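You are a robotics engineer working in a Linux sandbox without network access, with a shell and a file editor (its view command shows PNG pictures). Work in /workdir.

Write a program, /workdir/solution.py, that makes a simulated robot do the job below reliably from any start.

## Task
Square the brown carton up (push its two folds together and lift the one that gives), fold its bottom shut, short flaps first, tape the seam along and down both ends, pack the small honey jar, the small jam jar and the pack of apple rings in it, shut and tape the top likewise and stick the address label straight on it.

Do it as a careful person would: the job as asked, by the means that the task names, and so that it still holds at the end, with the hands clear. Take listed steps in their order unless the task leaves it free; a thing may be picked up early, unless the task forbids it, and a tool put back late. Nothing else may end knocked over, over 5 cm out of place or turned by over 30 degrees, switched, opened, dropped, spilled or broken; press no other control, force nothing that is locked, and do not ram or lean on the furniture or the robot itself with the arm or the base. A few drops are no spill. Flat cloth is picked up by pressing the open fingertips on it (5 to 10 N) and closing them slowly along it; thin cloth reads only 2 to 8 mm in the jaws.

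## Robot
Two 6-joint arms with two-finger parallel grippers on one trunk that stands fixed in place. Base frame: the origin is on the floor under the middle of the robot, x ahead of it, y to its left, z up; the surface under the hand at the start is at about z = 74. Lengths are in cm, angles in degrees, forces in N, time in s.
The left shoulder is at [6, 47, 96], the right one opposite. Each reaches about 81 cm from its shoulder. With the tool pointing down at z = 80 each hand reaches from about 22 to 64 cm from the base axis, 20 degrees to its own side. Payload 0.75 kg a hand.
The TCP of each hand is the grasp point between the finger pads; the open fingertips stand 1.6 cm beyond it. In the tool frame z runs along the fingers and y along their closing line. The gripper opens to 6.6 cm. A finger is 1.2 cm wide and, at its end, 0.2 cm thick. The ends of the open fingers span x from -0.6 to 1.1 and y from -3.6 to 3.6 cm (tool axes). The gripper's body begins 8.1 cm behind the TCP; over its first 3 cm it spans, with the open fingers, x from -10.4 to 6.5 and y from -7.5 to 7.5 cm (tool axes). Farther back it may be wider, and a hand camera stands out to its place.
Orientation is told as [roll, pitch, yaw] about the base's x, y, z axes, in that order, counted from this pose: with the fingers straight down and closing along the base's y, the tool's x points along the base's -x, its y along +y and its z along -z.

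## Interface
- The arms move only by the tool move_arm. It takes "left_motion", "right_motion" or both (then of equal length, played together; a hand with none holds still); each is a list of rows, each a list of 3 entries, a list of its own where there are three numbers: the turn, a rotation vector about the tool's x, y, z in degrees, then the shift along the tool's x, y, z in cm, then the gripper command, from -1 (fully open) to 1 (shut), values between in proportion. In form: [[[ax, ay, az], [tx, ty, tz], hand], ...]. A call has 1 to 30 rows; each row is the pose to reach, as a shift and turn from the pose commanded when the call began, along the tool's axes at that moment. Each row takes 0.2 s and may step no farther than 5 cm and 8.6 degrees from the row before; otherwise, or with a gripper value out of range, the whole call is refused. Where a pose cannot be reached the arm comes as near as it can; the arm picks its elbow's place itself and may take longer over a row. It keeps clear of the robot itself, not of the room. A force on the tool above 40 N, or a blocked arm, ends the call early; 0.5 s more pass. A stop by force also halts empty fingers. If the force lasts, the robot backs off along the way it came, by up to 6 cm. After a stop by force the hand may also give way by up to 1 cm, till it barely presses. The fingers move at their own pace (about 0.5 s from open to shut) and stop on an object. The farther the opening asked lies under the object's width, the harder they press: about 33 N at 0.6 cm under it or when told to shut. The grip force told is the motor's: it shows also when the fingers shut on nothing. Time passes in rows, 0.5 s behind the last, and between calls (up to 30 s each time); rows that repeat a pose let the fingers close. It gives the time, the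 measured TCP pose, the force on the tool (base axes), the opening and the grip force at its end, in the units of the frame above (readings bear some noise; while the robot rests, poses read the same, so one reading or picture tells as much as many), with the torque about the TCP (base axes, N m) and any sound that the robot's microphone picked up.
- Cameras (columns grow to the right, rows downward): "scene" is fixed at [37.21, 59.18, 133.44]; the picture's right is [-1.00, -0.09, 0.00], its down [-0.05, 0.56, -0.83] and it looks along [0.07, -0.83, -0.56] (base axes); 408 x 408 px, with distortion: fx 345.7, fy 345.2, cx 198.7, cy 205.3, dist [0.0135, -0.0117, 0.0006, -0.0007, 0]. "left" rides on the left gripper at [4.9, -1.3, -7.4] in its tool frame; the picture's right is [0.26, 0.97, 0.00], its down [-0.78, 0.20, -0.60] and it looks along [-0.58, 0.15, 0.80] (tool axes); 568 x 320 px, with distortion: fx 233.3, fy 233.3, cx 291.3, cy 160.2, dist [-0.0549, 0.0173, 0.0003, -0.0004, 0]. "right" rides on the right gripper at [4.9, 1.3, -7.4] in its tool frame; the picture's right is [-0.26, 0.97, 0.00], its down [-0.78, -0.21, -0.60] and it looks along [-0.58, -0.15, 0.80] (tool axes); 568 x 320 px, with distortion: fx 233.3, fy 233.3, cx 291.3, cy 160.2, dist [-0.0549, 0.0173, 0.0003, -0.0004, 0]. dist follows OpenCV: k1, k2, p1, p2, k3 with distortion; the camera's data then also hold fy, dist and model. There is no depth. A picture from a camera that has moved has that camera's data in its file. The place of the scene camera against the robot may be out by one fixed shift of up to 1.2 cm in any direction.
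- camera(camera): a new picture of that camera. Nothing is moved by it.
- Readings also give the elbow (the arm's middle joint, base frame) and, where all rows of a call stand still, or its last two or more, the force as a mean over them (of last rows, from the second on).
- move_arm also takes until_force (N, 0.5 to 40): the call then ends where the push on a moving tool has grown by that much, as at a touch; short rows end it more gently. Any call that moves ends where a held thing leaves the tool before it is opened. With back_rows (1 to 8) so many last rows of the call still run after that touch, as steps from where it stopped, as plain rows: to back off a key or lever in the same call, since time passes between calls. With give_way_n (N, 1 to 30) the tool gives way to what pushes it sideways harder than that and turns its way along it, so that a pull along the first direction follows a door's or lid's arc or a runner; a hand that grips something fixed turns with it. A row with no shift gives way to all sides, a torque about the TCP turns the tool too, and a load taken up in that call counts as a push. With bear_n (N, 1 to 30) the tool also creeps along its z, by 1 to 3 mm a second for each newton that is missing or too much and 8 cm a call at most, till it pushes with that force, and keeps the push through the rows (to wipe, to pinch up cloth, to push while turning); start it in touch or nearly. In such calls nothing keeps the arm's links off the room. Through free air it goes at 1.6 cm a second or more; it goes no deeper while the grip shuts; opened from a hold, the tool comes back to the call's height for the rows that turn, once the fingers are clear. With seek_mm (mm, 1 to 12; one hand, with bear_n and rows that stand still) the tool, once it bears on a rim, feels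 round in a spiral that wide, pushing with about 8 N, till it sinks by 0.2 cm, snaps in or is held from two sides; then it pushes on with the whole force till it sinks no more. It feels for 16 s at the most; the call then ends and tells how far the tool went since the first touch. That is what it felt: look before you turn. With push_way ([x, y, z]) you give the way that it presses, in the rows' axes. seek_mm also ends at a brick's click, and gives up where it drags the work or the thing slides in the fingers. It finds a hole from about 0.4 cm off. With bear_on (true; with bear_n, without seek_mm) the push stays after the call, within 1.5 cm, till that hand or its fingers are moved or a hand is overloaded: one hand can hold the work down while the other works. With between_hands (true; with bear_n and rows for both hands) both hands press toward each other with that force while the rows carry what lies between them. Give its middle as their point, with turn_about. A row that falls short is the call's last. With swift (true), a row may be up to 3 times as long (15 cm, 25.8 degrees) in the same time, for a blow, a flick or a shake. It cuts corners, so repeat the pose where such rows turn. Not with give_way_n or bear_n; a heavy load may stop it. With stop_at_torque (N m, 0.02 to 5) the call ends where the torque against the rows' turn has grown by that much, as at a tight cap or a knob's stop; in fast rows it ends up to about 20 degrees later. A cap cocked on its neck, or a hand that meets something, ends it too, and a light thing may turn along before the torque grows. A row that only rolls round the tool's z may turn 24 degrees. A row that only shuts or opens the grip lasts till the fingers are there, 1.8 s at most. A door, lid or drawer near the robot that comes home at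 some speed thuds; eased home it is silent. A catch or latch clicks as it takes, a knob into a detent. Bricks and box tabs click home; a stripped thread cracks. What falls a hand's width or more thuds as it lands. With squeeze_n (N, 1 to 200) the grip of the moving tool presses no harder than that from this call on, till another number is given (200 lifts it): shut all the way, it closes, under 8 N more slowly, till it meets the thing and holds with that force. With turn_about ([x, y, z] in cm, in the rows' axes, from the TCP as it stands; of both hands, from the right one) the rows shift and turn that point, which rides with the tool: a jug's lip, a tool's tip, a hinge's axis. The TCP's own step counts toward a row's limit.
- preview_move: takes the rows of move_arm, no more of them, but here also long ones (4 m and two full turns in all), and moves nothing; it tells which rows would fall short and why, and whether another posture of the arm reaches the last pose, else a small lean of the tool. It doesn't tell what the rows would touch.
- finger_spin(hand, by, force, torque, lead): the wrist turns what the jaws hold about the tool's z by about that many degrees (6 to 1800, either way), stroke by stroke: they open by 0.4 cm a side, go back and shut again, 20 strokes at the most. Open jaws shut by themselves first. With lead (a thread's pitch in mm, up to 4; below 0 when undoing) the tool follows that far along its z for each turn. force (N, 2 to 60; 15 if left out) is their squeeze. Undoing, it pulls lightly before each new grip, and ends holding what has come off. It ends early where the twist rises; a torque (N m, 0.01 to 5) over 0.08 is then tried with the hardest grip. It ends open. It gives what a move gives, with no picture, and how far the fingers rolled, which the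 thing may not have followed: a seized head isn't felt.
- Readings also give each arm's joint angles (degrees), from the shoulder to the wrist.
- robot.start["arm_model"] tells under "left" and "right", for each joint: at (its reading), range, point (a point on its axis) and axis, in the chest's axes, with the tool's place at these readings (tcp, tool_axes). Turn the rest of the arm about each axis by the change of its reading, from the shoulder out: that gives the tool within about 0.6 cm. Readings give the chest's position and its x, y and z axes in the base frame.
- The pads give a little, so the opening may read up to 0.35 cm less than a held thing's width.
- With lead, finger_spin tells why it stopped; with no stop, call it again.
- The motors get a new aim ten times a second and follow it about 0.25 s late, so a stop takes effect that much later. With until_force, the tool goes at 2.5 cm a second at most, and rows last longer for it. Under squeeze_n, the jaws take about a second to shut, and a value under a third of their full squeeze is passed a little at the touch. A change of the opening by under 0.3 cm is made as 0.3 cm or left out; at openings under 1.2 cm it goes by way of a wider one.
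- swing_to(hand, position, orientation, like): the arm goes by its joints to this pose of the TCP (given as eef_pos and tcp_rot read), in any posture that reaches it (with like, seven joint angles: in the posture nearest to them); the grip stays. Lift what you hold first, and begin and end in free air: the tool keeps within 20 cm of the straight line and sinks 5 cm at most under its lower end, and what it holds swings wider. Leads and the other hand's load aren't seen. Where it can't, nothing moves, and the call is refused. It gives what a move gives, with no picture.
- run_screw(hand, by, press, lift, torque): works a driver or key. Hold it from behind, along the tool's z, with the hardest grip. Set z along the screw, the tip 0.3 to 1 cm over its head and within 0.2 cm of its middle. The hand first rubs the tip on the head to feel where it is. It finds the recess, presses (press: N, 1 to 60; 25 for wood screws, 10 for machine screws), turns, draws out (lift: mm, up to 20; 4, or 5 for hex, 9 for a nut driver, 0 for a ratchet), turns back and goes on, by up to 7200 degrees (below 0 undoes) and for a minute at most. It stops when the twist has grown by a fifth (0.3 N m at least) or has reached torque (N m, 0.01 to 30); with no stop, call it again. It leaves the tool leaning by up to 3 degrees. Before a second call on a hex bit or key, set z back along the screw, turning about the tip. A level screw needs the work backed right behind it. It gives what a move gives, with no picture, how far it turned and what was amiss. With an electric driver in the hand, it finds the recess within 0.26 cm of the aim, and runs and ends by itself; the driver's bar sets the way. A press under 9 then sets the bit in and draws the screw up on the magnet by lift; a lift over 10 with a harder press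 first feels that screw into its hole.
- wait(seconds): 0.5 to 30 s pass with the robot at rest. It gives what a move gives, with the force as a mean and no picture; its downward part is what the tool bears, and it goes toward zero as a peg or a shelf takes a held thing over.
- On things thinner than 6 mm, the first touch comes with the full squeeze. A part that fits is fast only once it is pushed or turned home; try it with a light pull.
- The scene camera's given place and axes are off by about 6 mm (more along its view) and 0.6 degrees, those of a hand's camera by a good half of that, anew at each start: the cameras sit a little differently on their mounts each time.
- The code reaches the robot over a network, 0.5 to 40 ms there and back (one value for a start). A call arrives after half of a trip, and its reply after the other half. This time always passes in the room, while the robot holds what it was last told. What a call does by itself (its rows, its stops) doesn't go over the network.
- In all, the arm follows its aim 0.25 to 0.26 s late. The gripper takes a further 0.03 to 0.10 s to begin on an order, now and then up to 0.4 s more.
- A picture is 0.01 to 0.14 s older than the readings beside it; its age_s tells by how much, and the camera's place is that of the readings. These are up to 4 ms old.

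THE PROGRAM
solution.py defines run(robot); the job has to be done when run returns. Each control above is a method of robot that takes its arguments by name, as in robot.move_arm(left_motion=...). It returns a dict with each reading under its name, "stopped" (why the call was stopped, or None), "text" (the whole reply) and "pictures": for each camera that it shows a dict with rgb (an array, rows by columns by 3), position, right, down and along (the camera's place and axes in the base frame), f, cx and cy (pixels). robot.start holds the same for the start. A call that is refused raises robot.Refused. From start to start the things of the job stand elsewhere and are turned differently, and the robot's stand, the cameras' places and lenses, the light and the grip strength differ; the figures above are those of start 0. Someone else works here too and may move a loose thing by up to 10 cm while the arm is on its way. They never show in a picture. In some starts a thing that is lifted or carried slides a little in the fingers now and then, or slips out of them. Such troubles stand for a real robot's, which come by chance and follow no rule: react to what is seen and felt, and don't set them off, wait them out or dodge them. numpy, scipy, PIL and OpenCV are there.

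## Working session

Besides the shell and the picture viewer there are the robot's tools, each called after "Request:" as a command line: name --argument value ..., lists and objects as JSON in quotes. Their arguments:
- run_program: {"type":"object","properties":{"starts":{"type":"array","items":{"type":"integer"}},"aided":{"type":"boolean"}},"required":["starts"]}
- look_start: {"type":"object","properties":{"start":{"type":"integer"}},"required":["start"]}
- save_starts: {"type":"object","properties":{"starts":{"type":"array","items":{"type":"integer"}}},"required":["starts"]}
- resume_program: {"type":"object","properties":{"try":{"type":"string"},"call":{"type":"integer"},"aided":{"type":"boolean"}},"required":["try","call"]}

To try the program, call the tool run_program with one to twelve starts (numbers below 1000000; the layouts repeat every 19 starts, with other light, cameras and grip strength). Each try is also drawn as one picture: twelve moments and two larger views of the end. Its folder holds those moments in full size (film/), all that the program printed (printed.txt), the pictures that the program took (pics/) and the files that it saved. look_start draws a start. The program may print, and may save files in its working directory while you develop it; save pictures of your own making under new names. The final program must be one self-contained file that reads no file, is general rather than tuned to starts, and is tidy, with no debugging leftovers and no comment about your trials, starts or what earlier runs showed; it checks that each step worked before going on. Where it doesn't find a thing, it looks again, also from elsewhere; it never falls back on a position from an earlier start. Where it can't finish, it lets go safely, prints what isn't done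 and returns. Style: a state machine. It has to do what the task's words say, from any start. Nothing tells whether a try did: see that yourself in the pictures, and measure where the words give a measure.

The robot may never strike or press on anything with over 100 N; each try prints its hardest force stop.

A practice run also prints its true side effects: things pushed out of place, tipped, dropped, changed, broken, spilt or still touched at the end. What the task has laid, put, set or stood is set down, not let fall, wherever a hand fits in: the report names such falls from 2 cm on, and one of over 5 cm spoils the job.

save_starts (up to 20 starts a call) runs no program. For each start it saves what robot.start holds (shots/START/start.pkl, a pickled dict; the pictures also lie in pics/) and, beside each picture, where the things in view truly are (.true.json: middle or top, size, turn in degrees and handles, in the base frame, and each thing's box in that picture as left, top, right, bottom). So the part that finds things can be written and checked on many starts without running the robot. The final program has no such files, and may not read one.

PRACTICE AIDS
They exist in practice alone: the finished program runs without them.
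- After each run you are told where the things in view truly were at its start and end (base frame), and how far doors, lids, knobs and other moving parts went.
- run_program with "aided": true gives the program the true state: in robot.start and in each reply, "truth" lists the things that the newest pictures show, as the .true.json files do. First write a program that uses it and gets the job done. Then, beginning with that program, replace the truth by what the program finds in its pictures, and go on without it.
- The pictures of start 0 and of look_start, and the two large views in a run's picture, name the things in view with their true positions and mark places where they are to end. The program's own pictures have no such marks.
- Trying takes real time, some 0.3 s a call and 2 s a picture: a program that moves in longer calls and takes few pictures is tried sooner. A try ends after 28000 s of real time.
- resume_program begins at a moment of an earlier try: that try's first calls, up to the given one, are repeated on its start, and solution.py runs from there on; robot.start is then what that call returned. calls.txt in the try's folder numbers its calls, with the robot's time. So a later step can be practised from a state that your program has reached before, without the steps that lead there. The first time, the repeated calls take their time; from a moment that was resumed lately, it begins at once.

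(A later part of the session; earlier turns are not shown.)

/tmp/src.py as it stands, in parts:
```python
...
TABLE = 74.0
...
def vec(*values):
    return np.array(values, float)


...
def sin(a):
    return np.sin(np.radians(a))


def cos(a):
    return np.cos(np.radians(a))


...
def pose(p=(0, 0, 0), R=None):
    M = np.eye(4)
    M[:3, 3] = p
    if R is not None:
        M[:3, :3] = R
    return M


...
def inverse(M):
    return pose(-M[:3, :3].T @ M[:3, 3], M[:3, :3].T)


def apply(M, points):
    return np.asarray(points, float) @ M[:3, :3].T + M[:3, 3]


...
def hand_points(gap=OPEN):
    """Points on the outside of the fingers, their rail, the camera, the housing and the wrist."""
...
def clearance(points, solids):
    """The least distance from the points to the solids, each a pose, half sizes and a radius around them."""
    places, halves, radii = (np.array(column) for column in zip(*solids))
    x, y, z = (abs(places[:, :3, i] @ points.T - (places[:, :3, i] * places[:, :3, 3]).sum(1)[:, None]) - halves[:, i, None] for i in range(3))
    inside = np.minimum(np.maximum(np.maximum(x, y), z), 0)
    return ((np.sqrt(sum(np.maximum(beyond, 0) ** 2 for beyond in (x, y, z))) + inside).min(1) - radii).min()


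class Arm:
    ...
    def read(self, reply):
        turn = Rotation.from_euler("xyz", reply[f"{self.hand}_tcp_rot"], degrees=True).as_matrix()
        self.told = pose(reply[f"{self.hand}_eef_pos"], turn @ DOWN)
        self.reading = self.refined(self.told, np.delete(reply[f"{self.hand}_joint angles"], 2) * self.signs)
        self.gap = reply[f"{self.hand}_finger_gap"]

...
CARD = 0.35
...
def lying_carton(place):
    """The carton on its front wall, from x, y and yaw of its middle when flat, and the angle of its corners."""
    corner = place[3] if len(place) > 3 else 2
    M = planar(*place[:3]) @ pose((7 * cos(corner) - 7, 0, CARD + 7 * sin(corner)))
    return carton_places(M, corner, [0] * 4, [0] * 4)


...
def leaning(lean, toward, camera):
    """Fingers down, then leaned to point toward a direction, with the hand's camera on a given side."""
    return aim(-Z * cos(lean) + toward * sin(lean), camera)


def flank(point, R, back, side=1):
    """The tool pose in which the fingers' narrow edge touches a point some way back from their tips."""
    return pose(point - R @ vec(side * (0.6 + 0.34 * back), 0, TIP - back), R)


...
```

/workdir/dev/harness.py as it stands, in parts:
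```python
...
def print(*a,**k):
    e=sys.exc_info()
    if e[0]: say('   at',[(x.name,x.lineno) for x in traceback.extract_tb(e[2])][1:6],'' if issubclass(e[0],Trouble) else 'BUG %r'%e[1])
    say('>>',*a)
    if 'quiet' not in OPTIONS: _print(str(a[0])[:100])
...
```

```bash
cd /workdir && sed -n 341,710p dev/src/g_job.py
```

```text
    def fold_far_long(self):
        """Hold both short flaps down with the right hand and fold the far long one over them with the left."""
        F = self.frame
        self.approach("right", [F @ shorts_hold(12), F @ shorts_hold(0)])
        self.rig.go("right", F @ shorts_hold(5))
        self.rig.go("right", F @ shorts_hold(-0.1, -4.6), -5 * Z, step=0.5)
        back = self.wedge("left", 1)
        self.rig.go("right", [F @ shorts_hold(10, -3), F @ shorts_hold(14, 4)], 0)
        self.rig.wait(4)
        self.rig.go("left", back, 0, step=1.5)
        self.park(*HANDS)
        return "assess"

    def fold_near_long(self):
        back = self.wedge("right", -1)
        self.rig.wait(4)
        self.rig.go("right", back, 0, step=1.5)
        self.park("right")
        return "assess"

    def press_shut(self):
        """Press both long flaps flat with the left hand, which stays on them."""
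        F = self.frame
        angles = (45, 55, 65, 75, 90)
        way, openings = zip(*((F @ M, opening) for M, opening in map(longs_hold, angles)))
        self.approach("left", [shifted(way[0], 8 * Z), way[-1], F @ side_hold(0.6)])
        self.rig.go("left", shifted(way[0], 1.5 * Z))
        self.rig.go("left", way[0], -8 * Z, step=0.5)
        self.rig.go("left", way, [-Z * np.interp(angle, [45, 90], [9, 19]) for angle in angles], openings, step=0.4, hold=1)
        self.carton[LONGS + SHORTS] = 90
        self.find_carton()
        if self.miss("left")[2] > 1 or self.carton[LONGS].min() < 75:
            raise Trouble("the flaps do not lie flat")
        return "take_gun"

    def grip_gun(self):
        """Grip the lying gun by its handle, close to the roll."""
        arm = self.arms["right"]

        def grip_pose():
            q = arm.solve(planar(*self.places[GUN.name]) @ pose(2.9 * Z) @ GUN_GRIP, None if self.perched("right") else arm.q)
            return arm.forward(np.r_[q[:5], np.clip(q[5] - arm.offset[5], -171, 171) + arm.offset[5]])

        self.park("right")
        M = grip_pose()
        self.travel("right", [backed(M, 10), M])
        self.close_look(GUN, "right")
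        M = grip_pose()
        self.rig.go("right", [backed(M, 6), M], jaws=4.6, step=1.5)
        self.grip("right", GUN.name, 15, 1.7, 2.9)
        return M

    def take_gun(self):
        """Lift the gun; it swings down between the fingertips until its handle rests against the hand."""
        M = self.grip_gun()
        ahead = M[:3, 0]
        top = shifted(M, 25 * Z + 6 * ahead)
        self.rig.go("right", [shifted(M, 13 * Z + 4 * ahead), top], 3 * Z, step=1)
        self.rig.go("right", about(top[:3, 3], np.cross(Z, ahead), -25) @ top)
        self.rig.go("right", hold=6, squeeze_n=200)
        self.gun_held = gun_in_hand(HANGING)
        self.rig.glide("right", self.frame @ gun_at(17, 8, 0) @ inverse(self.gun_held))
        self.check_grip("right")
        return "tape"

    def see_gun(self):
        """Renew how the gun sits in the hand."""
        pictures, M = [self.eyes.take("scene"), self.eyes.take("right")], self.arms["right"].tool
        seat, _, support = fit(GUN.parts, lambda seat: [M @ gun_in_hand(seat) @ pose(-2.9 * Z)] * len(GUN.parts), HANGING,
                               (8, 1.5, 0.3, 1, 1.5), pictures, reaches=(40, 25, 16, 10, 8, 6))
        if not supported(support[-1:]):
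            raise Trouble("the tape gun does not hang as it should")
        self.gun_held = gun_in_hand(seat)

    def roll(self, stages, step=0.5, **options):
        """Take the gun through some stages of its stroke."""
        F, poses, loads = self.frame, [], []
        for u, z, tilt, along, up in stages:
            G = F @ gun_at(u, z, tilt)
            M, push = G @ inverse(self.gun_held), F[:3, :3] @ (along, 0, up)
            torque = np.cross(apply(G, NOSE) - M[:3, 3], push) + np.cross(apply(G, 2 * X) - M[:3, 3], 3 * Z)
            poses.append(M)
            loads.append(np.r_[push + 3 * Z, torque / 100])
        self.rig.go("right", poses, loads, step=step, turn=4, **options)

    def roller(self):
        return apply(inverse(self.frame) @ self.arms["right"].tool @ self.gun_held, NOSE)

    def tape(self):
        """Run the tape up the far end, along the seam and down the near end, and cut it."""
        F = self.frame
        self.roll(TO_WALL[:1], 1.5)
        self.see_gun()
        self.roll(TO_WALL, 1.5)
        self.strips += 1
        self.roll(ON_WALL, 0.4, hold=3)
        wall = self.roller()[0]
        self.roll(UP_WALL)
        for z in (1.3, 2, 2.7):
            self.roll([(11.3, z, -65, -5, 4)])
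            if self.roller()[0] < wall - 0.65:
                break
        self.roll(ONTO_TOP)
        self.rig.go("left", shifted(self.arms["left"].goal, 4 * Z), 0, step=1)
        self.rig.go("left", [F @ side_hold(4), F @ side_hold(1.2)], jaws=0)
        self.rig.go("left", F @ side_hold(0.6), -16 * Z, step=0.5)
        self.roll(ALONG_TOP)
        self.roll(DOWN_WALL, 0.3)
        self.roll(CUT)
        self.roll(AWAY, 1.5)
        return "return_gun"

    def lay_gun_down(self):
        """Set the gun's nose down and lay the gun back where it lay at first."""
        M, angles = planar(*self.gun_home) @ inverse(planar(*self.places[GUN.name])) @ self.holds["right"].pose, np.arange(56, -1, -8)
        way = [shifted(M, M[:3, 0] * (19.7 - 19.7 * cos(angle) + 2.9 * sin(angle)) + Z * (19.7 * sin(angle) + 2.9 * cos(angle) - 2.9)) for angle in angles]
        self.rig.glide("right", shifted(way[0], 6 * Z), force=3 * Z)
        self.rig.go("right", way, [Z * angle / 20 for angle in angles], step=1)
        self.places[GUN.name] = self.gun_home
        self.release("right", 4.6)
        self.rig.go("right", backed(M, 10))

    def return_gun(self):
        """Take both hands off the carton and put the gun back."""
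        F, M, (u, w, z) = self.frame, self.arms["right"].tool, self.roller()
        beside = abs(u) < 20 and abs(w) < 10
        if beside and z < 6:
            away = 3 * np.sign(u) * F[:3, 0] * (z < 0.5)
            self.rig.go("right", [shifted(M, away), shifted(M, away + (7 - z) * Z)], 3 * Z, step=1.5)
        self.withdraw("left")
        self.park("left")
        if beside:
            self.roll([(max(u, -10), 10, 0, 0, 0), (18, 10, 0, 0, 0)], 2.5)
        self.lay_gun_down()
        self.park("right")
        return "check_tape"

    def check_tape(self):
        """See whether the tape lies all along the seam and down both ends; if not, another strip is laid."""
        if self.strips:
            self.find_carton()
            self.pictures += self.views("right", apply(self.frame, (10, 0, 0)), 1, (30, 40), self.frame[:3, 0])
            self.park("right")
            seen = self.tape_seen() > 0.07
            if seen.all() or self.strips > 1 and seen[2:-2].all():
                self.taped, self.strips = self.taped + 1, 0
            else:
                print("check_tape: the tape is incomplete")
                self.before[LONGS] = 46
        return "assess"

    # ------------------------------------------------------------ turning the carton over

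    def turn_over(self):
        """Take the carton by two opposite edges and roll it half a turn about that diagonal."""
        start = self.frame @ pose(-6 * Z)
        self.spot, _ = self.work_spot(RIM_ON_BOTTOM)
        solids, ends = self.solids(), dict(zip(HANDS, (-1, 1)))

        def carton(x, y, yaw, z, roll):
            return pose((x, y, z), rz(yaw) @ from_rotvec(unit(X - Y) * roll))

        def rooms(place):
            B = carton(*place, TABLE + 6.1, 180)
            yield clearance(apply(B, grid([-10.4, 0, 10.4], [-7.4, 0, 7.4], [0, 6])), solids) - 1
            yield min(self.room(hand, [B @ corner_grip(end, -47, away) for away in (0, 4)], solids) for hand, end in ends.items())

        landing, _ = best_of(grid(np.arange(36, 45), np.arange(-26, -7), range(-60, -19, 5)),
                             lambda place: 0.03 * np.linalg.norm((place - (*self.spot[:2], -35)) * (1, 1, 0.3)), rooms, 2)

        def carry(stages, **options):
            self.rig.move({hand: ([B @ corner_grip(end, pitch) for B, pitch in stages], [-12 * end * B[:3, :3] @ unit((10.35, -7.35, 0)) for B, _ in stages], None)
                           for hand, end in ends.items()}, insist=True, **options)

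        aloft = [(carton(39, -15, -45, 98, roll), 0) for roll in range(0, 181, 30)]
        for hand, end in ends.items():
            self.travel(hand, [shifted(start @ corner_grip(end, 47, 4), 10 * Z), start @ corner_grip(end, 47)] + [B @ corner_grip(end, 0) for B, _ in aloft[::3]])
        self.confirm_carton()
        self.rig.move({hand: (start @ corner_grip(end, 47, 4), 0, OPEN) for hand, end in ends.items()})
        self.rig.move({hand: (start @ corner_grip(end, 47), 0, OPEN) for hand, end in ends.items()}, step=1)
        self.carton = np.r_[landing - (0, 0, 90), RIM_ON_BOTTOM, 90, np.zeros(4)]
        carry([(start, 47)], hold=1)
        carry([(shifted(start, 5 * Z), 40), aloft[0]], step=1.5, turn=5)
        carry(aloft)
        down = carton(*landing, TABLE + 6.1, 180)
        carry([(shifted(down, 7 * Z), -40), (shifted(down, 2 * Z), -47)], step=1.5, turn=5)
        carry([(shifted(down, -0.5 * Z), -47)], step=0.5)
        self.rig.move({hand: (None, 0, None) for hand in HANDS})
        self.rig.move({hand: ([down @ corner_grip(end, -47, 4), shifted(down @ corner_grip(end, -47, 5), 14 * Z)], 0, None) for hand, end in ends.items()})
        self.park(*HANDS)
        return "assess"

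    def turn_round(self):
        """Take the standing carton by a long flap and bring it to the spot where it is worked on."""
        here = self.carton[:3]
        held = tip(vec(0, -7.175 + 4 * sin(self.carton[NEAR_LONG]), 4), aim(-Z, X))
        way = [planar(*(here + (self.spot - here) * s), self.carton[3]) @ held for s in np.linspace(0, 1, 5)]
        self.approach("right", [backed(way[0], 9)] + way)
        self.rig.go("right", way[0], jaws=5.3)
        self.grip("right", "carton", 200, 0.05, 0.8)
        self.rig.go("right", [shifted(M, 0.3 * Z) for M in way] + way[-1:], step=1.5, turn=4)
        self.carton[:3] = self.spot
        self.release("right", 4.3)
        self.rig.go("right", backed(way[-1], 9))
        self.park("right")
        return "assess"

    # ------------------------------------------------------------ packing

    def best_grasp(self, hand, thing, place, lean, solids):
        """The best pose in which a hand takes a thing that stands at a place, and the room that it leaves."""
        top, outward = vec(*place[:2], place[3] + PACKING[thing.name].height), heading(place[:2] - self.arms[hand].shoulder[:2])

        def taking(yaw):
            return grasp(top, yaw, lean, 3 if hand == "left" else 2.2)

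        yaw, room = best_of(place[2] + vec(0, 180) if thing is PACK else range(-180, 180, 15), lambda yaw: abs(wrap(yaw - outward)) / 900,
                            lambda yaw: [self.room(hand, [taking(yaw), backed(taking(yaw), 4)], solids)], 1.5)
        return taking(yaw), room

    def around(self, thing):
        return self.solids([thing]) + self.carton_solids()

    def choose_good(self):
        """Take the first of the goods that the right hand reaches or can be handed."""
        for self.good in (thing for thing in GOODS if thing.name not in self.packed):
            if self.best_grasp("right", self.good, self.places[self.good.name], PACKING[self.good.name].lean, self.around(self.good))[1] > 0.6:
                return "put_in"
            if self.relay(self.good)[-1] > 0.3:
                return "hand_over"
        raise Trouble("there is no room to hand the goods over")

    def pick(self, hand, thing, M, onward):
        """Grip one of the goods in a pose that is corrected from close by."""
        good = PACKING[thing.name]
        self.travel(hand, [backed(M, 9), M] + onward)
        M = self.close_look(thing, hand) @ M
        self.rig.go(hand, [backed(M, 5), M], step=1.5)
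        self.grip(hand, thing.name, good.squeeze, good.width - 0.8, good.width + 0.6)
        return M

    def relay(self, thing):
        """How the left hand best moves a thing into the right hand's reach: the spot, both poses, and the room left."""
        good, board = PACKING[thing.name], inverse(planar(*self.places[BOARD.name]))
        solids, beside_board = self.around(thing), self.solids([thing, BOARD]) + self.carton_solids()
        picks = {lean: self.best_grasp("left", thing, self.places[thing.name], lean, solids) for lean in (0, -12, 12, -24, 24, -34, 34)}
        outline = np.vstack([part.points[::4] for part in thing.parts])
        spots = []
        for place in grid(np.arange(29.5, 48, 1.5), np.arange(-14, 12, 1.5), range(-90, 90, 20) if thing is PACK else [0]):
            beyond = (abs(apply(board @ planar(*place), outline)[:, :2]) - (5, 10)).max(1)
            if beyond.max() < 0.5 or beyond.min() > 0.8:
                spots.append(np.r_[place, thing.foot if beyond.max() < 0.5 else TABLE])

        def placing(spot):
            return max(((lean, *self.best_grasp("left", thing, spot, lean, solids)) for lean in picks if picks[lean][1] > 0),
                       key=lambda option: min(option[2], picks[option[0]][1]) - abs(option[0]) / 100, default=(0, None, -9))

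        def rooms(spot):
            points = apply(planar(*spot), outline)
            yield min(points[:, 0].min() - TABLE_EDGE + 1.5, clearance(points, beside_board))
            yield self.best_grasp("right", thing, spot, good.lean, solids)[1] - 0.1
            lean, _, room = placing(spot)
            yield min(room, picks[lean][1])

        spot, room = best_of(spots, lambda spot: np.hypot(spot[0] - 34, spot[1]) / 40, rooms, 1.3)
        lean, N, _ = placing(spot)
        return spot, picks[lean][0], N, room

    def hand_over(self):
        """Bring the chosen thing, with the left hand, to where the right hand reaches it."""
        thing = self.good
        spot, M, N, _ = self.relay(thing)
        M = self.pick("left", thing, M, self.arms["left"].glide_way(shifted(M, 9 * Z), shifted(N, 9 * Z)) + [N])
        self.rig.go("left", shifted(M, 9 * Z), 1.5 * Z)
        self.rig.glide("left", shifted(N, 9 * Z))
        self.rig.go("left", shifted(N, 1.5 * Z))
        self.rig.go("left", shifted(N, -0.3 * Z), 0, step=0.5)
        self.check_grip("left")
        self.places[thing.name] = spot
        self.release("left", OPEN)
        self.rig.go("left", backed(N, 9))
        self.park("left")
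        return "assess"

    def put_in(self):
        """Stand the chosen thing in the carton with the right hand."""
        thing = self.good
        good, F, arm = PACKING[thing.name], self.frame, self.arms["right"]
        M, _ = self.best_grasp("right", thing, self.places[thing.name], good.lean, self.around(thing))
        inside = F @ packed_grasp(good)
        above = F @ grasp(vec(good.u / 2, good.w / 2, 9.5 + good.height), good.yaw + 90, good.lean, 2.2)

        def lifted(M):
            return [about(M[:3, 3] + height * Z, np.cross(M[:3, 3] - arm.shoulder, Z), tilt) @ shifted(M, height * Z) for height, tilt in ((6, 0), (19, 18))]

        M = self.pick("right", thing, M, lifted(M) + arm.glide_way(lifted(M)[-1], above) + [inside])
        self.rig.go("right", lifted(M), 1.5 * Z)
        self.rig.glide("right", above)
        self.confirm_carton()
        self.rig.go("right", [blend(shifted(above, -12 * Z), shifted(inside, 6 * Z), 0.7), shifted(inside, 2 * Z)], step=1.5)
        self.rig.go("right", shifted(inside, -0.3 * Z), 0, step=0.5)
        self.check_grip("right")
        self.packed.append(thing.name)
        del self.places[thing.name]
        self.release("right", arm.gap + 1.2)
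        self.rig.go("right", [backed(inside, 4), backed(inside, 15)], step=1.5)
        self.park("right")
        return "assess"

    # ------------------------------------------------------------ labelling

    def take_label(self):
        """Pinch the label's free end and draw it off the feeder."""
        self.find_things([FEEDER], "left")
        L = planar(*self.places[FEEDER.name]) @ pose(7.5 * Z, rz(90))
        M, N, back = L @ LABEL_PINCH, self.frame @ LABEL_SPOT @ LABEL_PINCH, -L[:3, 0]
        self.travel("left", [shifted(M, 5 * back + 2 * Z), M, shifted(N, 8 * Z), N])
        self.rig.go("left", shifted(M, 4 * back), jaws=3, hold=1)
        self.rig.go("left", M, step=0.7, hold=1)
        self.rig.go("left", jaws=0, hold=6)
        self.rig.go("left", [shifted(M, 4 * back + Z), shifted(M, 9 * back + 2 * Z)], step=0.5)
        self.rig.go("left", shifted(M, 9 * back + 12 * Z))
        self.rig.glide("left", shifted(N, 9 * Z))
        return "stick_label"

    def see_label(self):
        """How the label has shifted and turned between the left fingertips."""
        pinch = self.arms["left"].tool @ inverse(LABEL_PINCH) @ pose(-3.3 * X)
        seat, _, support = fit(LABEL, lambda seat: [pinch @ pose((*seat[:2], 0), rz(seat[2]) @ ry(seat[3])) @ pose(3.3 * X)], (0, 0, 0, 30),
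                               (0.7, 0.7, 6, 8), self.pictures, reaches=(9, 6, 4, 3, 3))
        return pose(-3.3 * X) @ planar(*seat[:3], 0) @ pose(3.3 * X) if supported(support) else np.eye(4)

    def stick_label(self):
        """Lay the label on the top, far end first, and press it down."""
        self.find_carton()
        target = self.frame @ LABEL_SPOT
        N, ahead = target @ inverse(self.see_label()) @ LABEL_PINCH, target[:3, 0]
        self.rig.go("left", [shifted(N, height * Z + ahead * (8.1 - np.sqrt(8.1 ** 2 - min(height, 3.5) ** 2))) for height in (6, 4, 2.5, 1.2, 0.3)], step=0.5)
        self.travel("right", [target @ label_press(1, 5), target @ label_press(-4, 0)])
        self.rig.go("right", target @ label_press(1, 1), jaws=3, hold=1)
        self.dab(target, [3.8, 2.2, 0.6])
        self.rig.go("left", jaws=1.5, hold=2)
        self.rig.go("left", shifted(N, 0.3 * Z - 4 * ahead), step=0.5)
        self.rig.go("left", shifted(N, 8 * Z - 9 * ahead))
        self.park("left")
        self.dab(target, [-1, -2.5, -4])
        self.withdraw("right")
        self.park("right")
        return "check_label"

    def dab(self, target, spots):
        """Press the right fingertips on some spots of the label, and leave them on the last."""
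        stages = [stage for x in spots for stage in ((x, 1, 0), (x, 0, 0), (x, 0, 6), (x, 0, 6), (x, 0, 0), (x, 1, 0))][:-2]
        M = self.arms["right"].goal
        self.rig.go("right", [shifted(M, Z)] + [target @ label_press(x, height) for x, height, _ in stages], [0 * Z] + [-push * Z for *_, push in stages], step=0.8)

    def check_label(self):
        self.find_carton()
        place, _, support = fit(LABEL, lambda place: [self.frame @ LABEL_SPOT @ planar(*place, 0)], (0, 0, 0), (2, 2, 8), self.pictures)
        if not supported(support):
            raise Trouble("the label is not on the carton")
        print(f"Done. The label lies {abs(place[2]):.0f} degrees off the seam's direction.")
        return "done"


def run(robot):
    Job(robot).run()
```

```bash
cd /workdir && cat dev/ed.py dev/build.py dev/harness.py dev/dryall.sh dev/brief.py dev/vlib.py
```

```text
def sub(f,a,b):
    import glob
    p=glob.glob('/workdir/dev/src/'+f+'*')[0]; s=open(p).read(); assert s.count(a)==1,(f,a[:60],s.count(a)); open(p,'w').write(s.replace(a,b))
def method(f,name,new):
    """replace a method/function by name"""
    import glob,re
    p=glob.glob('/workdir/dev/src/'+f+'*')[0]; s=open(p).read()
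    m=re.search(r'^( *)def %s\(.*?(?=\n\n+(?:\1(?:def |@|# -)|[A-Za-z#@])|\Z)'%name,s,re.S|re.M); assert m,name
    open(p,'w').write(s[:m.start()]+new.strip('\n')+s[m.end():])
"""build.py [--final] [stop=STATE] [resume=RUN:STATE[:k]] [key=value ...]"""
import sys,glob,pickle,re
def source():
    s=''.join(open(f).read().rstrip('\n')+'\n\n\n' for f in sorted(glob.glob('/workdir/dev/src/*.py'))).rstrip('\n')+'\n'
    return s.replace('\n\n\n    ','\n\n    ')
if __name__=='__main__':
    s=source()
    if '--final' not in sys.argv:
        o=dict(a.split('=',1) for a in sys.argv[1:])
        if 'resume' in o:
            r=o['resume'].split(':'); f=sorted(glob.glob('/workdir/runs/%s/snap_*_%s.pkl'%(r[0],r[1])))[int(r[2]) if len(r)>2 else 0]
            o['resume']=f; print('resume',r[0],'call',int(f.split('snap_')[1].split('_')[0]))
        s+='\n\nOPTIONS=%r\n'%o+open('/workdir/dev/harness.py').read()
    open('/workdir/solution.py','w').write(s); compile(s,'solution.py','exec')
import pickle,sys,time,copy,traceback,warnings; warnings.simplefilter('ignore')
sys.path.insert(0,'/workdir/dev')
import lib as L
cv2.setNumThreads(1)
_print=print; _full=open('full.txt','w')
def say(*a): _print(*a,file=_full,flush=True)
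def print(*a,**k):
    e=sys.exc_info()
    if e[0]: say('   at',[(x.name,x.lineno) for x in traceback.extract_tb(e[2])][1:6],'' if issubclass(e[0],Trouble) else 'BUG %r'%e[1])
    say('>>',*a)
    if 'quiet' not in OPTIONS: _print(str(a[0])[:100])
np.set_printoptions(precision=1,suppress=True,linewidth=170)
class Proxy:
    def __init__(s,robot,n=0):
        s.r=robot; s.start=robot.start; s.Refused=robot.Refused; s.n=n; s.log=[]; s.truth=robot.start.get('truth',[]); s.seen={}; s.fresh={}; s.last=robot.start; s.state=''; s.heard=''
    def __getattr__(s,name):
        def f(**k):
            s.n+=1
            try: r=getattr(s.r,name)(**k)
            except s.Refused as e: say('  !!',s.n,name,'refused',str(e)[:150]); raise
            if 'clock' in r: s.last=r
            if 'truth' in r:
                s.truth=r['truth']
                if name=='camera':
                    for t in s.truth:
                        o=s.seen.get(t['name'])
                        if o and 'centre' in t and not t['name'].endswith(('flap','wall','apple','top')) and np.linalg.norm(np.subtract(o['centre'],t['centre']))>1.5: say('     moved',s.n,t['name'],f0(o['centre']),f0(t['centre']),t.get('yaw'),t.get('tilt',''))
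                    s.seen.update({t['name']:t for t in s.truth}); s.fresh.update({t['name']:t for t in s.truth})
            if name in('move_arm','swing_to'): s.fresh={}
            fr=sys._getframe(1); who=[]
            while fr:
                if isinstance(fr.f_locals.get('self'),Job) and fr.f_code.co_name not in('step','g'): who.append('%s:%d'%(fr.f_code.co_name,fr.f_lineno))
                fr=fr.f_back
            e=dict(kind='pic' if name=='camera' else name,n=s.n,t=time.time(),reply={a:b for a,b in r.items() if a not in('text','pictures')},last={a:b for a,b in s.last.items() if a not in('text','pictures','truth')},who=who,state=s.state,cam=k.get('camera'))
            if name!='camera': e['reply'].pop('truth',0)
            else:
                d=r['pictures'][k['camera']]; e['file']='p%03d_%s_%s.png'%(s.n,k['camera'],s.state); cv2.imwrite(e['file'],d['rgb'][...,::-1]); e['reply']['pictures']={k['camera']:{a:b for a,b in d.items() if a!='rgb'}}
            e['goal']={h:a.goal for h,a in s.job.arms.items()}; e['load']={h:a.load for h,a in s.job.arms.items()}
            if len(s.log): s.log[-1].update(goal=e['goal'],load=e['load'],tool={h:a.tool for h,a in s.job.arms.items()})
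            s.log.append(e)
            x=[l for l in r.get('text','').split('\n') if l.startswith(('stopped','heard')) or 'out of reach' in l]
            s.heard+=''.join(w.strip()[0] for l in x if l.startswith('heard') for w in l[6:].split(',') if w.strip() in('rip','snap'))+('.' if s.state=='tape' and name=='move_arm' else '')
            x=[l for l in x if not re.fullmatch(r'heard: (rip|snap|, )*',l)]
            if x: say('  !!',s.n,who[-1] if who else '',re.sub(r' \(the readings.*|the force on the tool passed its limit|stopped in ','',' | '.join(x))[:130])
            return r
        return f
def snapshot(job):
    return dict(job={k:v for k,v in vars(job).items() if k not in('rig','arms','eyes','pictures','visits','good')},visits=dict(job.visits),good=job.good and job.good.name,holds={h:tuple(v) for h,v in job.holds.items()},
        arms={h:vars(a) for h,a in job.arms.items()},eyes={k:v for k,v in vars(job.eyes).items() if k not in('rig','arms')},seen=job.rig.robot.seen)
exec(open('/workdir/dev/report.py').read())
def run(robot):
    snap=pickle.load(open(OPTIONS['resume'],'rb')) if 'resume' in OPTIONS else None
    px=Proxy(robot,snap['n'] if snap else 0); state='survey'
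    if snap: px.start=snap['start']; px.seen=snap['seen']
    job=px.job=Job(px); hook_job(job,px); t0=time.time()
    if snap: restore(job,snap); state=OPTIONS.get('goto',snap['state']); px.last=snap['last']
    else: pickle.dump(px.start,open('start.pkl','wb'))
    def dump():
        d=snapshot(job); d['job'].pop('holds'); pickle.dump(dict(d,n=px.n,state=state,start=dict(px.start,pictures={k:dict(v,rgb=None) for k,v in px.start['pictures'].items()}),last={a:b for a,b in px.last.items() if a!='pictures'}),open('snap_%04d_%s.pkl'%(px.n,state),'wb'))
        pickle.dump(px.log,open('log.pkl','wb'))
    try:
        if 'exp' in OPTIONS:
            exec(open('/workdir/'+OPTIONS['exp']).read(),globals()); px.state='exp'; state=experiment(job,px) or 'done'
        while state not in('done',OPTIONS.get('stop')):
            if time.time()-t0>60*float(OPTIONS.get('minutes',75)): print('OUT OF TIME'); break
            dump(); px.state=state; new=job.step(state)
            try: report(job,px,state,new,time.time()-t0)
            except Exception: traceback.print_exc(file=_full)
            state=new
    except Exception as e: print('CRASH',px.n,state,repr(e)[:90])
    finally: dump()
cd /workdir; python3 dev/dry2.py 0,1,2,3,4,5,6,7,8,9 "$@" > /tmp/o1 & python3 dev/dry2.py 10,11,12,13,14,15,16,17,18 "$@" > /tmp/o2; wait; cat /tmp/o1 /tmp/o2 | sed -e 's/\. \+/ /g' -e 's/\[ \+/[/g' -e 's/\.\]/]/g'
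"""brief.py RUN [starts]: condensed full.txt"""
import sys,glob,re
run=sys.argv[1]; want=sys.argv[2].split(',') if len(sys.argv)>2 and sys.argv[2]!='all' else None; N=int(sys.argv[3]) if len(sys.argv)>3 else 999
for d in sorted(glob.glob('/workdir/runs/%s_start*'%run),key=lambda d:int(d.split('start')[1])):
    st=d.split('start')[1]
    if want and st not in want: continue
    out=[]; seen=set()
    try: lines=open(d+'/full.txt').read().splitlines()
    except OSError: lines=open(d+'/printed.txt').read().splitlines()
    for l in lines:
        l=l.strip()
        if l.startswith('at ['):
            if 'BUG' not in l: l='@'+'/'.join('%s:%s'%x for x in re.findall(r"'(\w+)', (\d+)",l)[:2])
        if l.startswith('moved') and ('inside top' in l or 'brown carton' in l): continue
        m=re.match(r'(\d+) (\d+m) (\w+)>(\w+)(.*)',l)
        if m:
            n,t,a,b,rest=m.groups()
            if a=='assess': l='%s%s'%(n,rest.replace(' true',''))
            elif rest: l='%s %s%s'%(n,a,rest)
            else: l=a
            if a in('recover','choose_good') and b!='recover' and not rest: continue
        if l.startswith('>>'):
            if l[:60] in seen: l='>>same'
            seen.add(l[:60]); l=l[:110]
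        out.append(l)
    print('==',st,'(L%d)'%(int(st)%19),t if lines and m else '',' | '.join(out[:N]))
import sys,glob,pickle,json,os,time,warnings; warnings.simplefilter('ignore')
sys.path.insert(0,'/workdir/dev')
import build as _b; _s=_b.source(); open('/tmp/src.py','w').write(_s); exec(compile(_s,'/tmp/src.py','exec'))
np.set_printoptions(precision=2,suppress=True,linewidth=170)
import lib as L
def loadlog(r): return pickle.load(open(glob.glob('/workdir/runs/%s*/log.pkl'%r)[0],'rb'))
def alltruth(log):
    d={}
    for e in log:
        for t in e['reply'].get('truth',[]): d[t['name']]=t
    return d
class TB:
    def __init__(s,tr): s.truth=list(tr.values()) if isinstance(tr,dict) else tr
def draw(p,parts,places,s=2,reach=3):
    im=cv2.resize(np.clip(255*(p.rgb[...,::-1]/255)**.8,0,255).astype('uint8'),None,fx=s,fy=s,interpolation=cv2.INTER_CUBIC)
    e=find_edges(p,parts,places,reach)
    for t,n,o,c,v in zip(e['target'],e['normals'],e['offset'],e['clarity'],e['open_view']):
        q=(t-n*o+.5)*s-.5; cv2.circle(im,(int(round(q[0])),int(round(q[1]))),1,(0,255,0) if c>.3 and abs(o)<2 else (0,0,255) if v else (255,128,0),-1)
    return im
def sheet(ims,c,name='a'):
    H=max(i.shape[0] for i in ims); W=max(i.shape[1] for i in ims)
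    ims=[np.pad(i,((0,H-i.shape[0]),(0,W-i.shape[1]),(0,0))) for i in ims]; ims+=[ims[0]*0]*(-len(ims)%c)
    cv2.imwrite('/workdir/view/%s.png'%name,np.vstack([np.hstack(ims[i:i+c]) for i in range(0,len(ims),c)]))
PAL=dict(dark=(60,60,60),card=(40,90,150),orange=(0,140,255),red=(0,0,255),yellow=(0,255,255),green=(0,200,0),blue=(255,80,0),cream=(170,255,200),pale=(255,255,255),slate=(110,110,110))
def classes(p):
    im=np.full(p.rgb.shape,(128,0,128),float)
    for n in('pale','slate','dark','card','cream','orange','red','yellow','green','blue'):
        a=p.maps[n][...,None]; im=im*(1-a)+a*np.array(PAL[n])
    return im.astype('uint8')
class Replay:
    """feeds logged pictures (old Bot logs) through Eyes"""
    def __init__(s,st):
        s.start=pickle.load(open('/workdir/shots/%d/start.pkl'%st,'rb')); s.arms={h:Arm(h,s.start) for h in HANDS}; s.robot=s; s.eyes=Eyes(s)
    def camera(s,camera): return s.e['reply']
    def wait(s,t): pass
    def pic(s,e):
        s.e=e
        for a in s.arms.values(): a.read(e['last'])
        return s.eyes.take(e['cam'])
TRUE={'tape gun':'red tape gun','honey jar':'small honey jar','jam jar':'small jam jar','pack of apple rings':'pack of apple rings','board':'farm goods board','label feeder':'address label'}
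def true_place(th,tr):
    t=tr.get(TRUE[th.name])
    return None if t is None else vec(*t['centre'][:2],t['yaw'],74 if th is FEEDER else t['foot_top_z'][0])
def load053(st):
    log=loadlog('053_start%d'%st); tr=alltruth(log); B,th=L.box_truth(TB(tr)); true=vec(B[0,3],B[1,3],heading(B[:3,0]))
    R=Replay(st); P=[R.pic(e) for i,e in enumerate(log) if e['kind']=='pic' and (e.get('tag')=='all' or log[i-1]['kind']=='wait')]
    y,sup=R.eyes.calibrate(CARTON,lying_carton,true,P)
    return R,P,tr,y,true
def snaps(run,state): return [pickle.load(open(f,'rb')) for f in sorted(glob.glob('/workdir/runs/%s*/snap_*_%s.pkl'%(run,state)))]
class Log:
    """Log('054_start0'): job as at the given snapshot, and the logged pictures through its eyes"""
    Refused=KeyError
    def __init__(s,run,state='*',k=-1):
        s.log=loadlog(run+'/' if False else run) if '/' in run else pickle.load(open('/workdir/runs/%s/log.pkl'%run,'rb'))
        f=sorted(glob.glob('/workdir/runs/%s/snap_*_%s.pkl'%(run,state)))[k]; s.snap=snap=pickle.load(open(f,'rb')); s.start=snap['start']
        s.dir='/workdir/runs/%s/'%run; s.job=job=Job(s); restore(job,snap); job.rig.wait=lambda t:None
        s.tr=snap['seen']
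    def camera(s,camera):
        r=s.e['reply']
        return dict(r,pictures={camera:dict(r['pictures'][camera],rgb=cv2.imread(s.dir+s.e['file'])[...,::-1])}) if 'file' in s.e else r
    def pic(s,e):
        if not isinstance(e,dict): e=[x for x in s.log if x['n']==e][0]
        s.e=e
        for a in s.job.arms.values(): a.read(e['last'])
        p=s.job.eyes.take(e['cam']); p.n=e['n']; p.truth=e['reply'].get('truth'); p.who=e['who']; return p
    def pics(s,state=None,a=0,b=99999): return [s.pic(e) for e in s.log if e['kind']=='pic' and (state is None or e['state']==state) and a<=e['n']<=b]
exec(open('/workdir/dev/report.py').read())
```

```bash
cd /workdir && cat dev/dry2.py dev/dryhooks.py; cat dev/report.py
```

```text
"""dry2.py LAYOUTS [stop=STATE] [v=1]: kinematic dry run with perfect perception; prints least room/margins per state"""
exec(open('/workdir/dev/vlib.py').read())
import traceback
LAY=pickle.load(open('/workdir/dev/layouts.pkl','rb')); O=dict(a.split('=') for a in sys.argv[2:])
ST0=pickle.load(open('/workdir/shots/0/start.pkl','rb'))
Arm.STIFFNESS=Arm.STIFFNESS*1e6
class Fake:
    class Refused(Exception): pass
    def __init__(s):
        s.start=ST0; s.st={k:v for k,v in ST0.items() if k!='pictures'}; s.k={h:Arm(h,ST0) for h in HANDS}; s.q={h:a.q for h,a in s.k.items()}; s.cmd={h:a.told for h,a in s.k.items()}; s.n=0; s.reset(); s.job=None
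    def reset(s): s.worst={}
    def note(s,k,v):
        if v<s.worst.get(k,(99,))[0]:
            fr=sys._getframe(1); w=''
            while fr:
                if fr.f_code.co_name==s.state: w=fr.f_lineno
                fr=fr.f_back
            s.worst[k]=v,w
    def rep(s): s.n+=1; return dict(s.st,text='',stopped=None)
    def put(s,h,q):
        a=s.k[h]; s.q[h]=q; M=a.forward(q); s.st[h+'_eef_pos']=M[:3,3]; s.st[h+'_tcp_rot']=Rotation.from_matrix(M[:3,:3]@DOWN).as_euler('xyz',degrees=True); s.st[h+'_joint angles']=np.insert(q*a.signs,2,0)
        s.note('lim'+h[0],a.margin(q)); s.note('q5'+h[0],abs(q[4]))
        if s.job.places: s.note('room'+h[0],clearance(a.body(q,s.job.arms[h].jaws),s.job.solids(s.without())))
        o=HANDS[h=='left']; P,Q=a.body(q)[::2],s.k[o].body(s.q[o])[::2]; s.note('hands',np.linalg.norm(P[:,None]-Q,axis=2).min())
    def without(s): return {'take_gun':[GUN],'tape':[GUN],'return_gun':[GUN],'hand_over':GOODS,'put_in':GOODS,'take_label':[FEEDER]}.get(s.state,())
    def move_arm(s,left_motion=None,right_motion=None,**k):
        ms={h:m for h,m in(('left',left_motion),('right',right_motion)) if m}; C=dict(s.cmd)
        for i in range(len(next(iter(ms.values())))):
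            for h,m in ms.items():
                s.cmd[h]=M=C[h]@pose(m[i][1],from_rotvec(m[i][0])); q=s.k[h].solve(M,s.q[h])
                if q[2]<14: s.note('unreach'+h[0],-1); continue
                s.note('jump'+h[0],40-abs(q-s.q[h]).max()); s.put(h,q-Arm.SAG); s.st[h+'_finger_gap']=3.3*(1-m[i][2])
        return s.rep()
    def swing_to(s,hand,position,orientation,like):
        s.cmd[hand]=M=pose(position,Rotation.from_euler('xyz',orientation,degrees=True).as_matrix()@DOWN); q0=s.q[hand]; q=s.k[hand].solve(M,np.delete(like,2)*s.k[hand].signs)
        for x in np.linspace(q0,q,6)[1:]:
            w=s.worst.get('q5'+hand[0]); s.put(hand,x); s.worst.pop('q5'+hand[0],0)
            if w: s.worst['q5'+hand[0]]=w
        return s.rep()
    def wait(s,seconds): return s.rep()
class Dry(Job):
    def look(s): return []
    def find_carton(s): s.carton=np.array(s.carton,float); s.before=s.carton.copy()
    def tape_seen(s): return np.ones(14)
    def see_label(s): return np.eye(4)
    def check_label(s): return 'done'
    def step(s,state): s.visits[state]+=1; assert s.visits[state]<60; return getattr(s,state)()
    def close_look(s,thing,hand): return np.eye(4)
    def check_grip(s,*a): pass
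    def miss(s,hand): return np.zeros(3)
    def find_things(s,*a): pass
    def see_gun(s): pass
    def confirm_carton(s,*a): pass
    def gone(s,t): return False
    def shot(s): pass
exec(open('/workdir/dev/dryhooks.py').read())
_reach=Arm.reach
def reach(s,M,near):
    q=_reach(s,M,near); f.note('eas'+s.hand[0],-distance(s.forward(q),M)[1]); return q
Arm.reach=reach
for st in (range(19) if sys.argv[1]=='all' else map(int,sys.argv[1].split(','))):
    f=Fake(); job=f.job=Dry(f); f.state='park'; job.choose_perches(Picture('scene',ST0['pictures']['scene'])); job.park(*HANDS)
    job.places={k:np.array(v) for k,v in LAY[st]['places'].items()}; job.carton=np.r_[LAY[st]['flat'],2]; job.gun_home=job.places[GUN.name]; job.eyes.take=lambda eye:None; state='assess'; t0=time.time(); out=[]
    if 'goto' in O: state=O['goto']; prepare(job,state)
    try:
        while state not in('done',O.get('stop')):
            f.state=state; f.reset(); t1=time.time(); new=job.step(state)
            bad=['%s %.1f@%s'%(k,*v) for k,v in f.worst.items() if v[0]<{'eas':-4,'lim':-1,'q5':10,'roo':-0.1,'han':.8,'jum':15,'unr':0}[k[:3] if k[:2]!='q5' else 'q5']]
            info=describe(job,state,new)
            if bad or info or 'v' in O: out.append('%s%s%s%s'%(state,info,' [%s]'%', '.join(bad) if bad else '',' %.0fs'%(time.time()-t1) if time.time()-t1>8 else ''))
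            state=new
    except Exception as e: out.append('FAIL %s %r %s'%(state,e,[x.lineno for x in traceback.extract_tb(e.__traceback__)][2:]))
    print(st,' | '.join(out),'n=%d'%f.n,flush=True)
def prepare(job,state): pass
def describe(job,state,new):
    if state=='align' and new=='square': return ' %s %.1f %s'%(job.carton[:3].round(),min(c[0] for c in job.squaring_choices(job.frame)),[c[1] for c in job.squaring_choices(job.frame)][1:])
    if state=='stand_up' and abs(job.spot-(39,-17,-50)).max()>0: return ' %s %.1f'%job.work_spot(RIM_ON_FLAPS)
    if state=='turn_over': return ' %s'%job.carton[:3]
    if state=='hand_over': return ' %s%s'%(job.good.name[0],job.places[job.good.name][:3].round())
    return ''
TRUE={'tape gun':'red tape gun','honey jar':'small honey jar','jam jar':'small jam jar','pack of apple rings':'pack of apple rings','board':'farm goods board','label feeder':'address label'}
def tb(tr): return L.box_truth(type('T',(),dict(truth=list(tr.values()) if isinstance(tr,dict) else tr)))
def f1(v): return '('+' '.join('%.1f'%x for x in v)+')'
def f0(v): return '('+' '.join('%.0f'%x for x in v)+')'
def true_box(job,tr):
    """true carton in my frame: B, corner, flaps dict"""
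    tr=list(tr.values()) if isinstance(tr,dict) else tr
    B,th=tb(tr)
    if B is None: return None,th,{}
    return job.dev_T@B,th,{t['name'][13:-5]:t['now'] for t in tr if t['name'].endswith('flap')}
def true_standing(job,tr,yaw):
    B,th,fl=true_box(job,tr)
    if B is None: return None
    up=B[2,1]>0; u=B[:3,0]*np.sign(cos(heading(B[:3,0])-yaw)); w=np.cross(Z,u); side='top' if up else 'bottom'
    names=[{(2,1):'back',(2,-1):'front',(0,1):'right',(0,-1):'left'}[(int(abs(d@B[:3,:3]).argmax()),int(np.sign((d@B[:3,:3])[abs(d@B[:3,:3]).argmax()])))] for d in(w,u,-w,-u)]
    return np.r_[B[:2,3],heading(u),B[2,3]+4.8,th if up else 180-th,[fl.get(n+' '+side,np.nan) for n in names]],np.degrees(np.arccos(min(abs(B[2,1]),1)))
def restore(job,snap):
    vars(job).update(snap['job']); vars(job.eyes).update(snap['eyes'])
    if 'visits' in snap: job.visits.update(snap['visits']); job.good=next((t for t in GOODS if t.name==snap['good']),None); job.holds={h:Hold(*v) for h,v in snap['holds'].items()}
    else: job.carton=job.before=job.flat if job.box is None else job.box
    for h,a in job.arms.items(): vars(a).update(snap['arms'][h])
def box_line(job,tr):
    if job.lying:
        B,th,_=true_box(job,tr)
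        if B is None: return ''
        c=B[:3,3]-B[:3,0]*(7*cos(th)-7); t=vec(c[0],c[1],heading(B[:3,0]),th); e=job.carton-t
        return ' true%s%s'%(f1(t),' ERR%s'%f1(e) if np.any(abs(e)>(.5,.5,1.5,3)) else '')
    t=true_standing(job,tr,job.carton[2])
    if t is None: return ''
    t,tilt=t; e=job.carton-t
    return ' true%s%s%s%s'%(f1(t[:3]),f0(t[4:]),' TILT%.0f'%tilt if tilt>3 else '',' ERR%s%s'%(f1(e[:4]),f0(e[4:])) if np.any(abs(e)>(.5,.5,1.5,.6,3,12,12,12,12)) else '')
def thing_err(job,n,t):
    p=job.places[n]; return vec(*(p[:2]-apply(job.dev_T,t['centre'])[:2]),0 if 'jar' in n else wrap(p[2]-t['yaw']-heading(job.dev_T[:,0]),180))
def report(job,px,state,new,t):
    s='%d %.0fm %s>%s'%(px.n,t/60,state,new)
    if px.seen and job.carton is not None:
        if state=='survey':
            B,_=tb(px.seen); job.dev_T=planar(*job.carton[:3])@inverse(planar(B[0,3],B[1,3],heading(B[:3,0]))); s+=' off%s'%f1(job.carton[:3]-(B[0,3],B[1,3],heading(B[:3,0])))
        if state=='take_stock':
            for n in job.places:
                if TRUE[n] in px.seen:
                    e=thing_err(job,n,px.seen[TRUE[n]])
                    if abs(e*(1,1,.2)).max()>.5: s+=' ERR %s%s'%(n.split()[0],f1(e))
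        if state=='check_label' and 'address label' in px.fresh:
            t=px.fresh['address label']; s+=' label%s yaw%.1f'%(f1(apply(inverse(job.frame@LABEL_SPOT)@job.dev_T,t['centre'])),wrap(t['yaw']+heading(job.dev_T[:,0])-job.carton[2]+90,180))
    if state=='assess' and job.lost: s+=' LOST '+','.join(n.split()[0] for n in job.lost)
    if state=='tape': s+=' '+px.heard; px.heard=''
    if state in('check_tape','check_label') and job.pictures:
        cv2.imwrite('tape_%d.png'%px.n,np.hstack([unrolled(p,job.frame,9) for p in job.pictures]))
        if state=='check_tape': s+=' '+f0(100*job.tape_seen())
    say(s+''.join(px.notes)); px.notes.clear()
def hook_job(job,px):
    """prints the error of each carton measurement"""
    px.notes=[]; f=type(job).find_carton
    def g(self,*a,**k):
        try: return f(self,*a,**k)
        finally:
            if px.seen and hasattr(job,'dev_T'):
                try: px.notes.append(box_line(job,px.fresh))
                except Exception as e: px.notes.append(repr(e))
    type(job).find_carton=g
    ff=type(job).fit_carton
    def h(self,guess):
        r=ff(self,guess)
        if sys._getframe(1).f_code.co_name=='confirm_carton':
            fo,op=r[2].sum(0); d=(r[0]-self.carton)[:4]
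            if fo<.65*op or op<60 or abs(d/(1,1,4,6)).max()>.7: px.notes.append(' cf%d/%d%s'%(fo,op,f1(d)))
        return r
    type(job).fit_carton=h
def unrolled(p,F,k=12):
    s,w=np.meshgrid(np.arange(-20,20,1/k),np.arange(8,-8,-1/k)); u=np.clip(s,-10.35,10.35); z=.35-(abs(s)-abs(u))
    px,seen=p.project(apply(F,np.stack([u,w,z],-1))); im=p.sample(p.rgb,px)[...,::-1]*seen[...,None]
    eye=apply(inverse(F),p.pose[:3,3]); im[(s>10.35)&(eye[0]<12)|(s<-10.35)&(eye[0]>-12)]=0
    im=np.clip(255*(im/255)**.8,0,255).astype('uint8')
    for c in range(10):
        for sg in(1,-1): x=int((sg*(10.35+c)+20)*k); im[:(14 if c%5==0 else 6),x]=255
    im[8*k,::8]=255
    return im
def gun_err(job,px):
    t=px.seen['red tape gun']; M=job.arms['right'].tool; G=M@job.gun_held
    return 'centre%s handle%s'%(f1(apply(inverse(G)@job.dev_T,t['centre'])),f1(apply(inverse(G)@job.dev_T,t['handles'][0])))
```

```bash
cd /workdir && cat > /tmp/t1.py <<'EOF'
exec(open('/workdir/dev/vlib.py').read())
def fl(corner,lean,back):
    fold = vec(2.8 + 14 * cos(corner) + CARD * sin(corner), 0, 0.2 + 14.45 * sin(corner))
    return flank(fold, leaning(lean, -X, X), back, -1)
def dense(M,gap):
    return apply(M,hand_points(gap))
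for corner in (88,92,96):
    for ll in (42,48):
        Lm=flank(vec(- 16.8, 0, 0.15 + 1.2 * sin(ll) + 0.4), leaning(ll, X, -X), 0, -1)
        P=dense(Lm,4)
        pl=lying_carton((0,0,0,corner)); pl=[pose(-TABLE*Z)@m for m in pl]
        sol=[(m@pose((0,0,-CARD/2)),vec((10,7)[i%2],12,CARD/2),0) for i,m in enumerate(pl[::3])]
        up=P[P[:,2]>5]
        s='corner %d left %d wall %.1f:'%(corner,ll,clearance(up,sol))
        for lean in (-25,-30,-34,-38):
            Q=dense(fl(corner,lean,2.0),4)
            far=Q[apply(inverse(fl(corner,lean,2.0)),Q)[:,2]<-5]
            s+='  %d: hh %.1f top %.1f'%(lean,np.linalg.norm(P[:,None]-Q,axis=2).min(),clearance(far,sol))
        print(s)
EOF
python3 /tmp/t1.py
```

```text
corner 88 left 42 wall 1.6:  -25: hh 5.1 top 4.1  -30: hh 4.6 top 3.8  -34: hh 3.7 top 3.2  -38: hh 3.3 top 2.3
corner 88 left 48 wall 2.0:  -25: hh 7.1 top 4.1  -30: hh 6.5 top 3.8  -34: hh 5.7 top 3.2  -38: hh 5.3 top 2.3
corner 92 left 42 wall 1.2:  -25: hh 4.1 top 4.1  -30: hh 3.7 top 3.8  -34: hh 2.8 top 3.2  -38: hh 2.3 top 2.3
corner 92 left 48 wall 1.6:  -25: hh 6.1 top 4.1  -30: hh 5.5 top 3.8  -34: hh 4.7 top 3.2  -38: hh 4.3 top 2.3
corner 96 left 42 wall 0.8:  -25: hh 3.1 top 4.1  -30: hh 2.7 top 3.8  -34: hh 1.8 top 3.2  -38: hh 1.4 top 2.3
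corner 96 left 48 wall 1.3:  -25: hh 5.1 top 4.1  -30: hh 4.6 top 3.8  -34: hh 3.8 top 3.2  -38: hh 3.3 top 2.3
```

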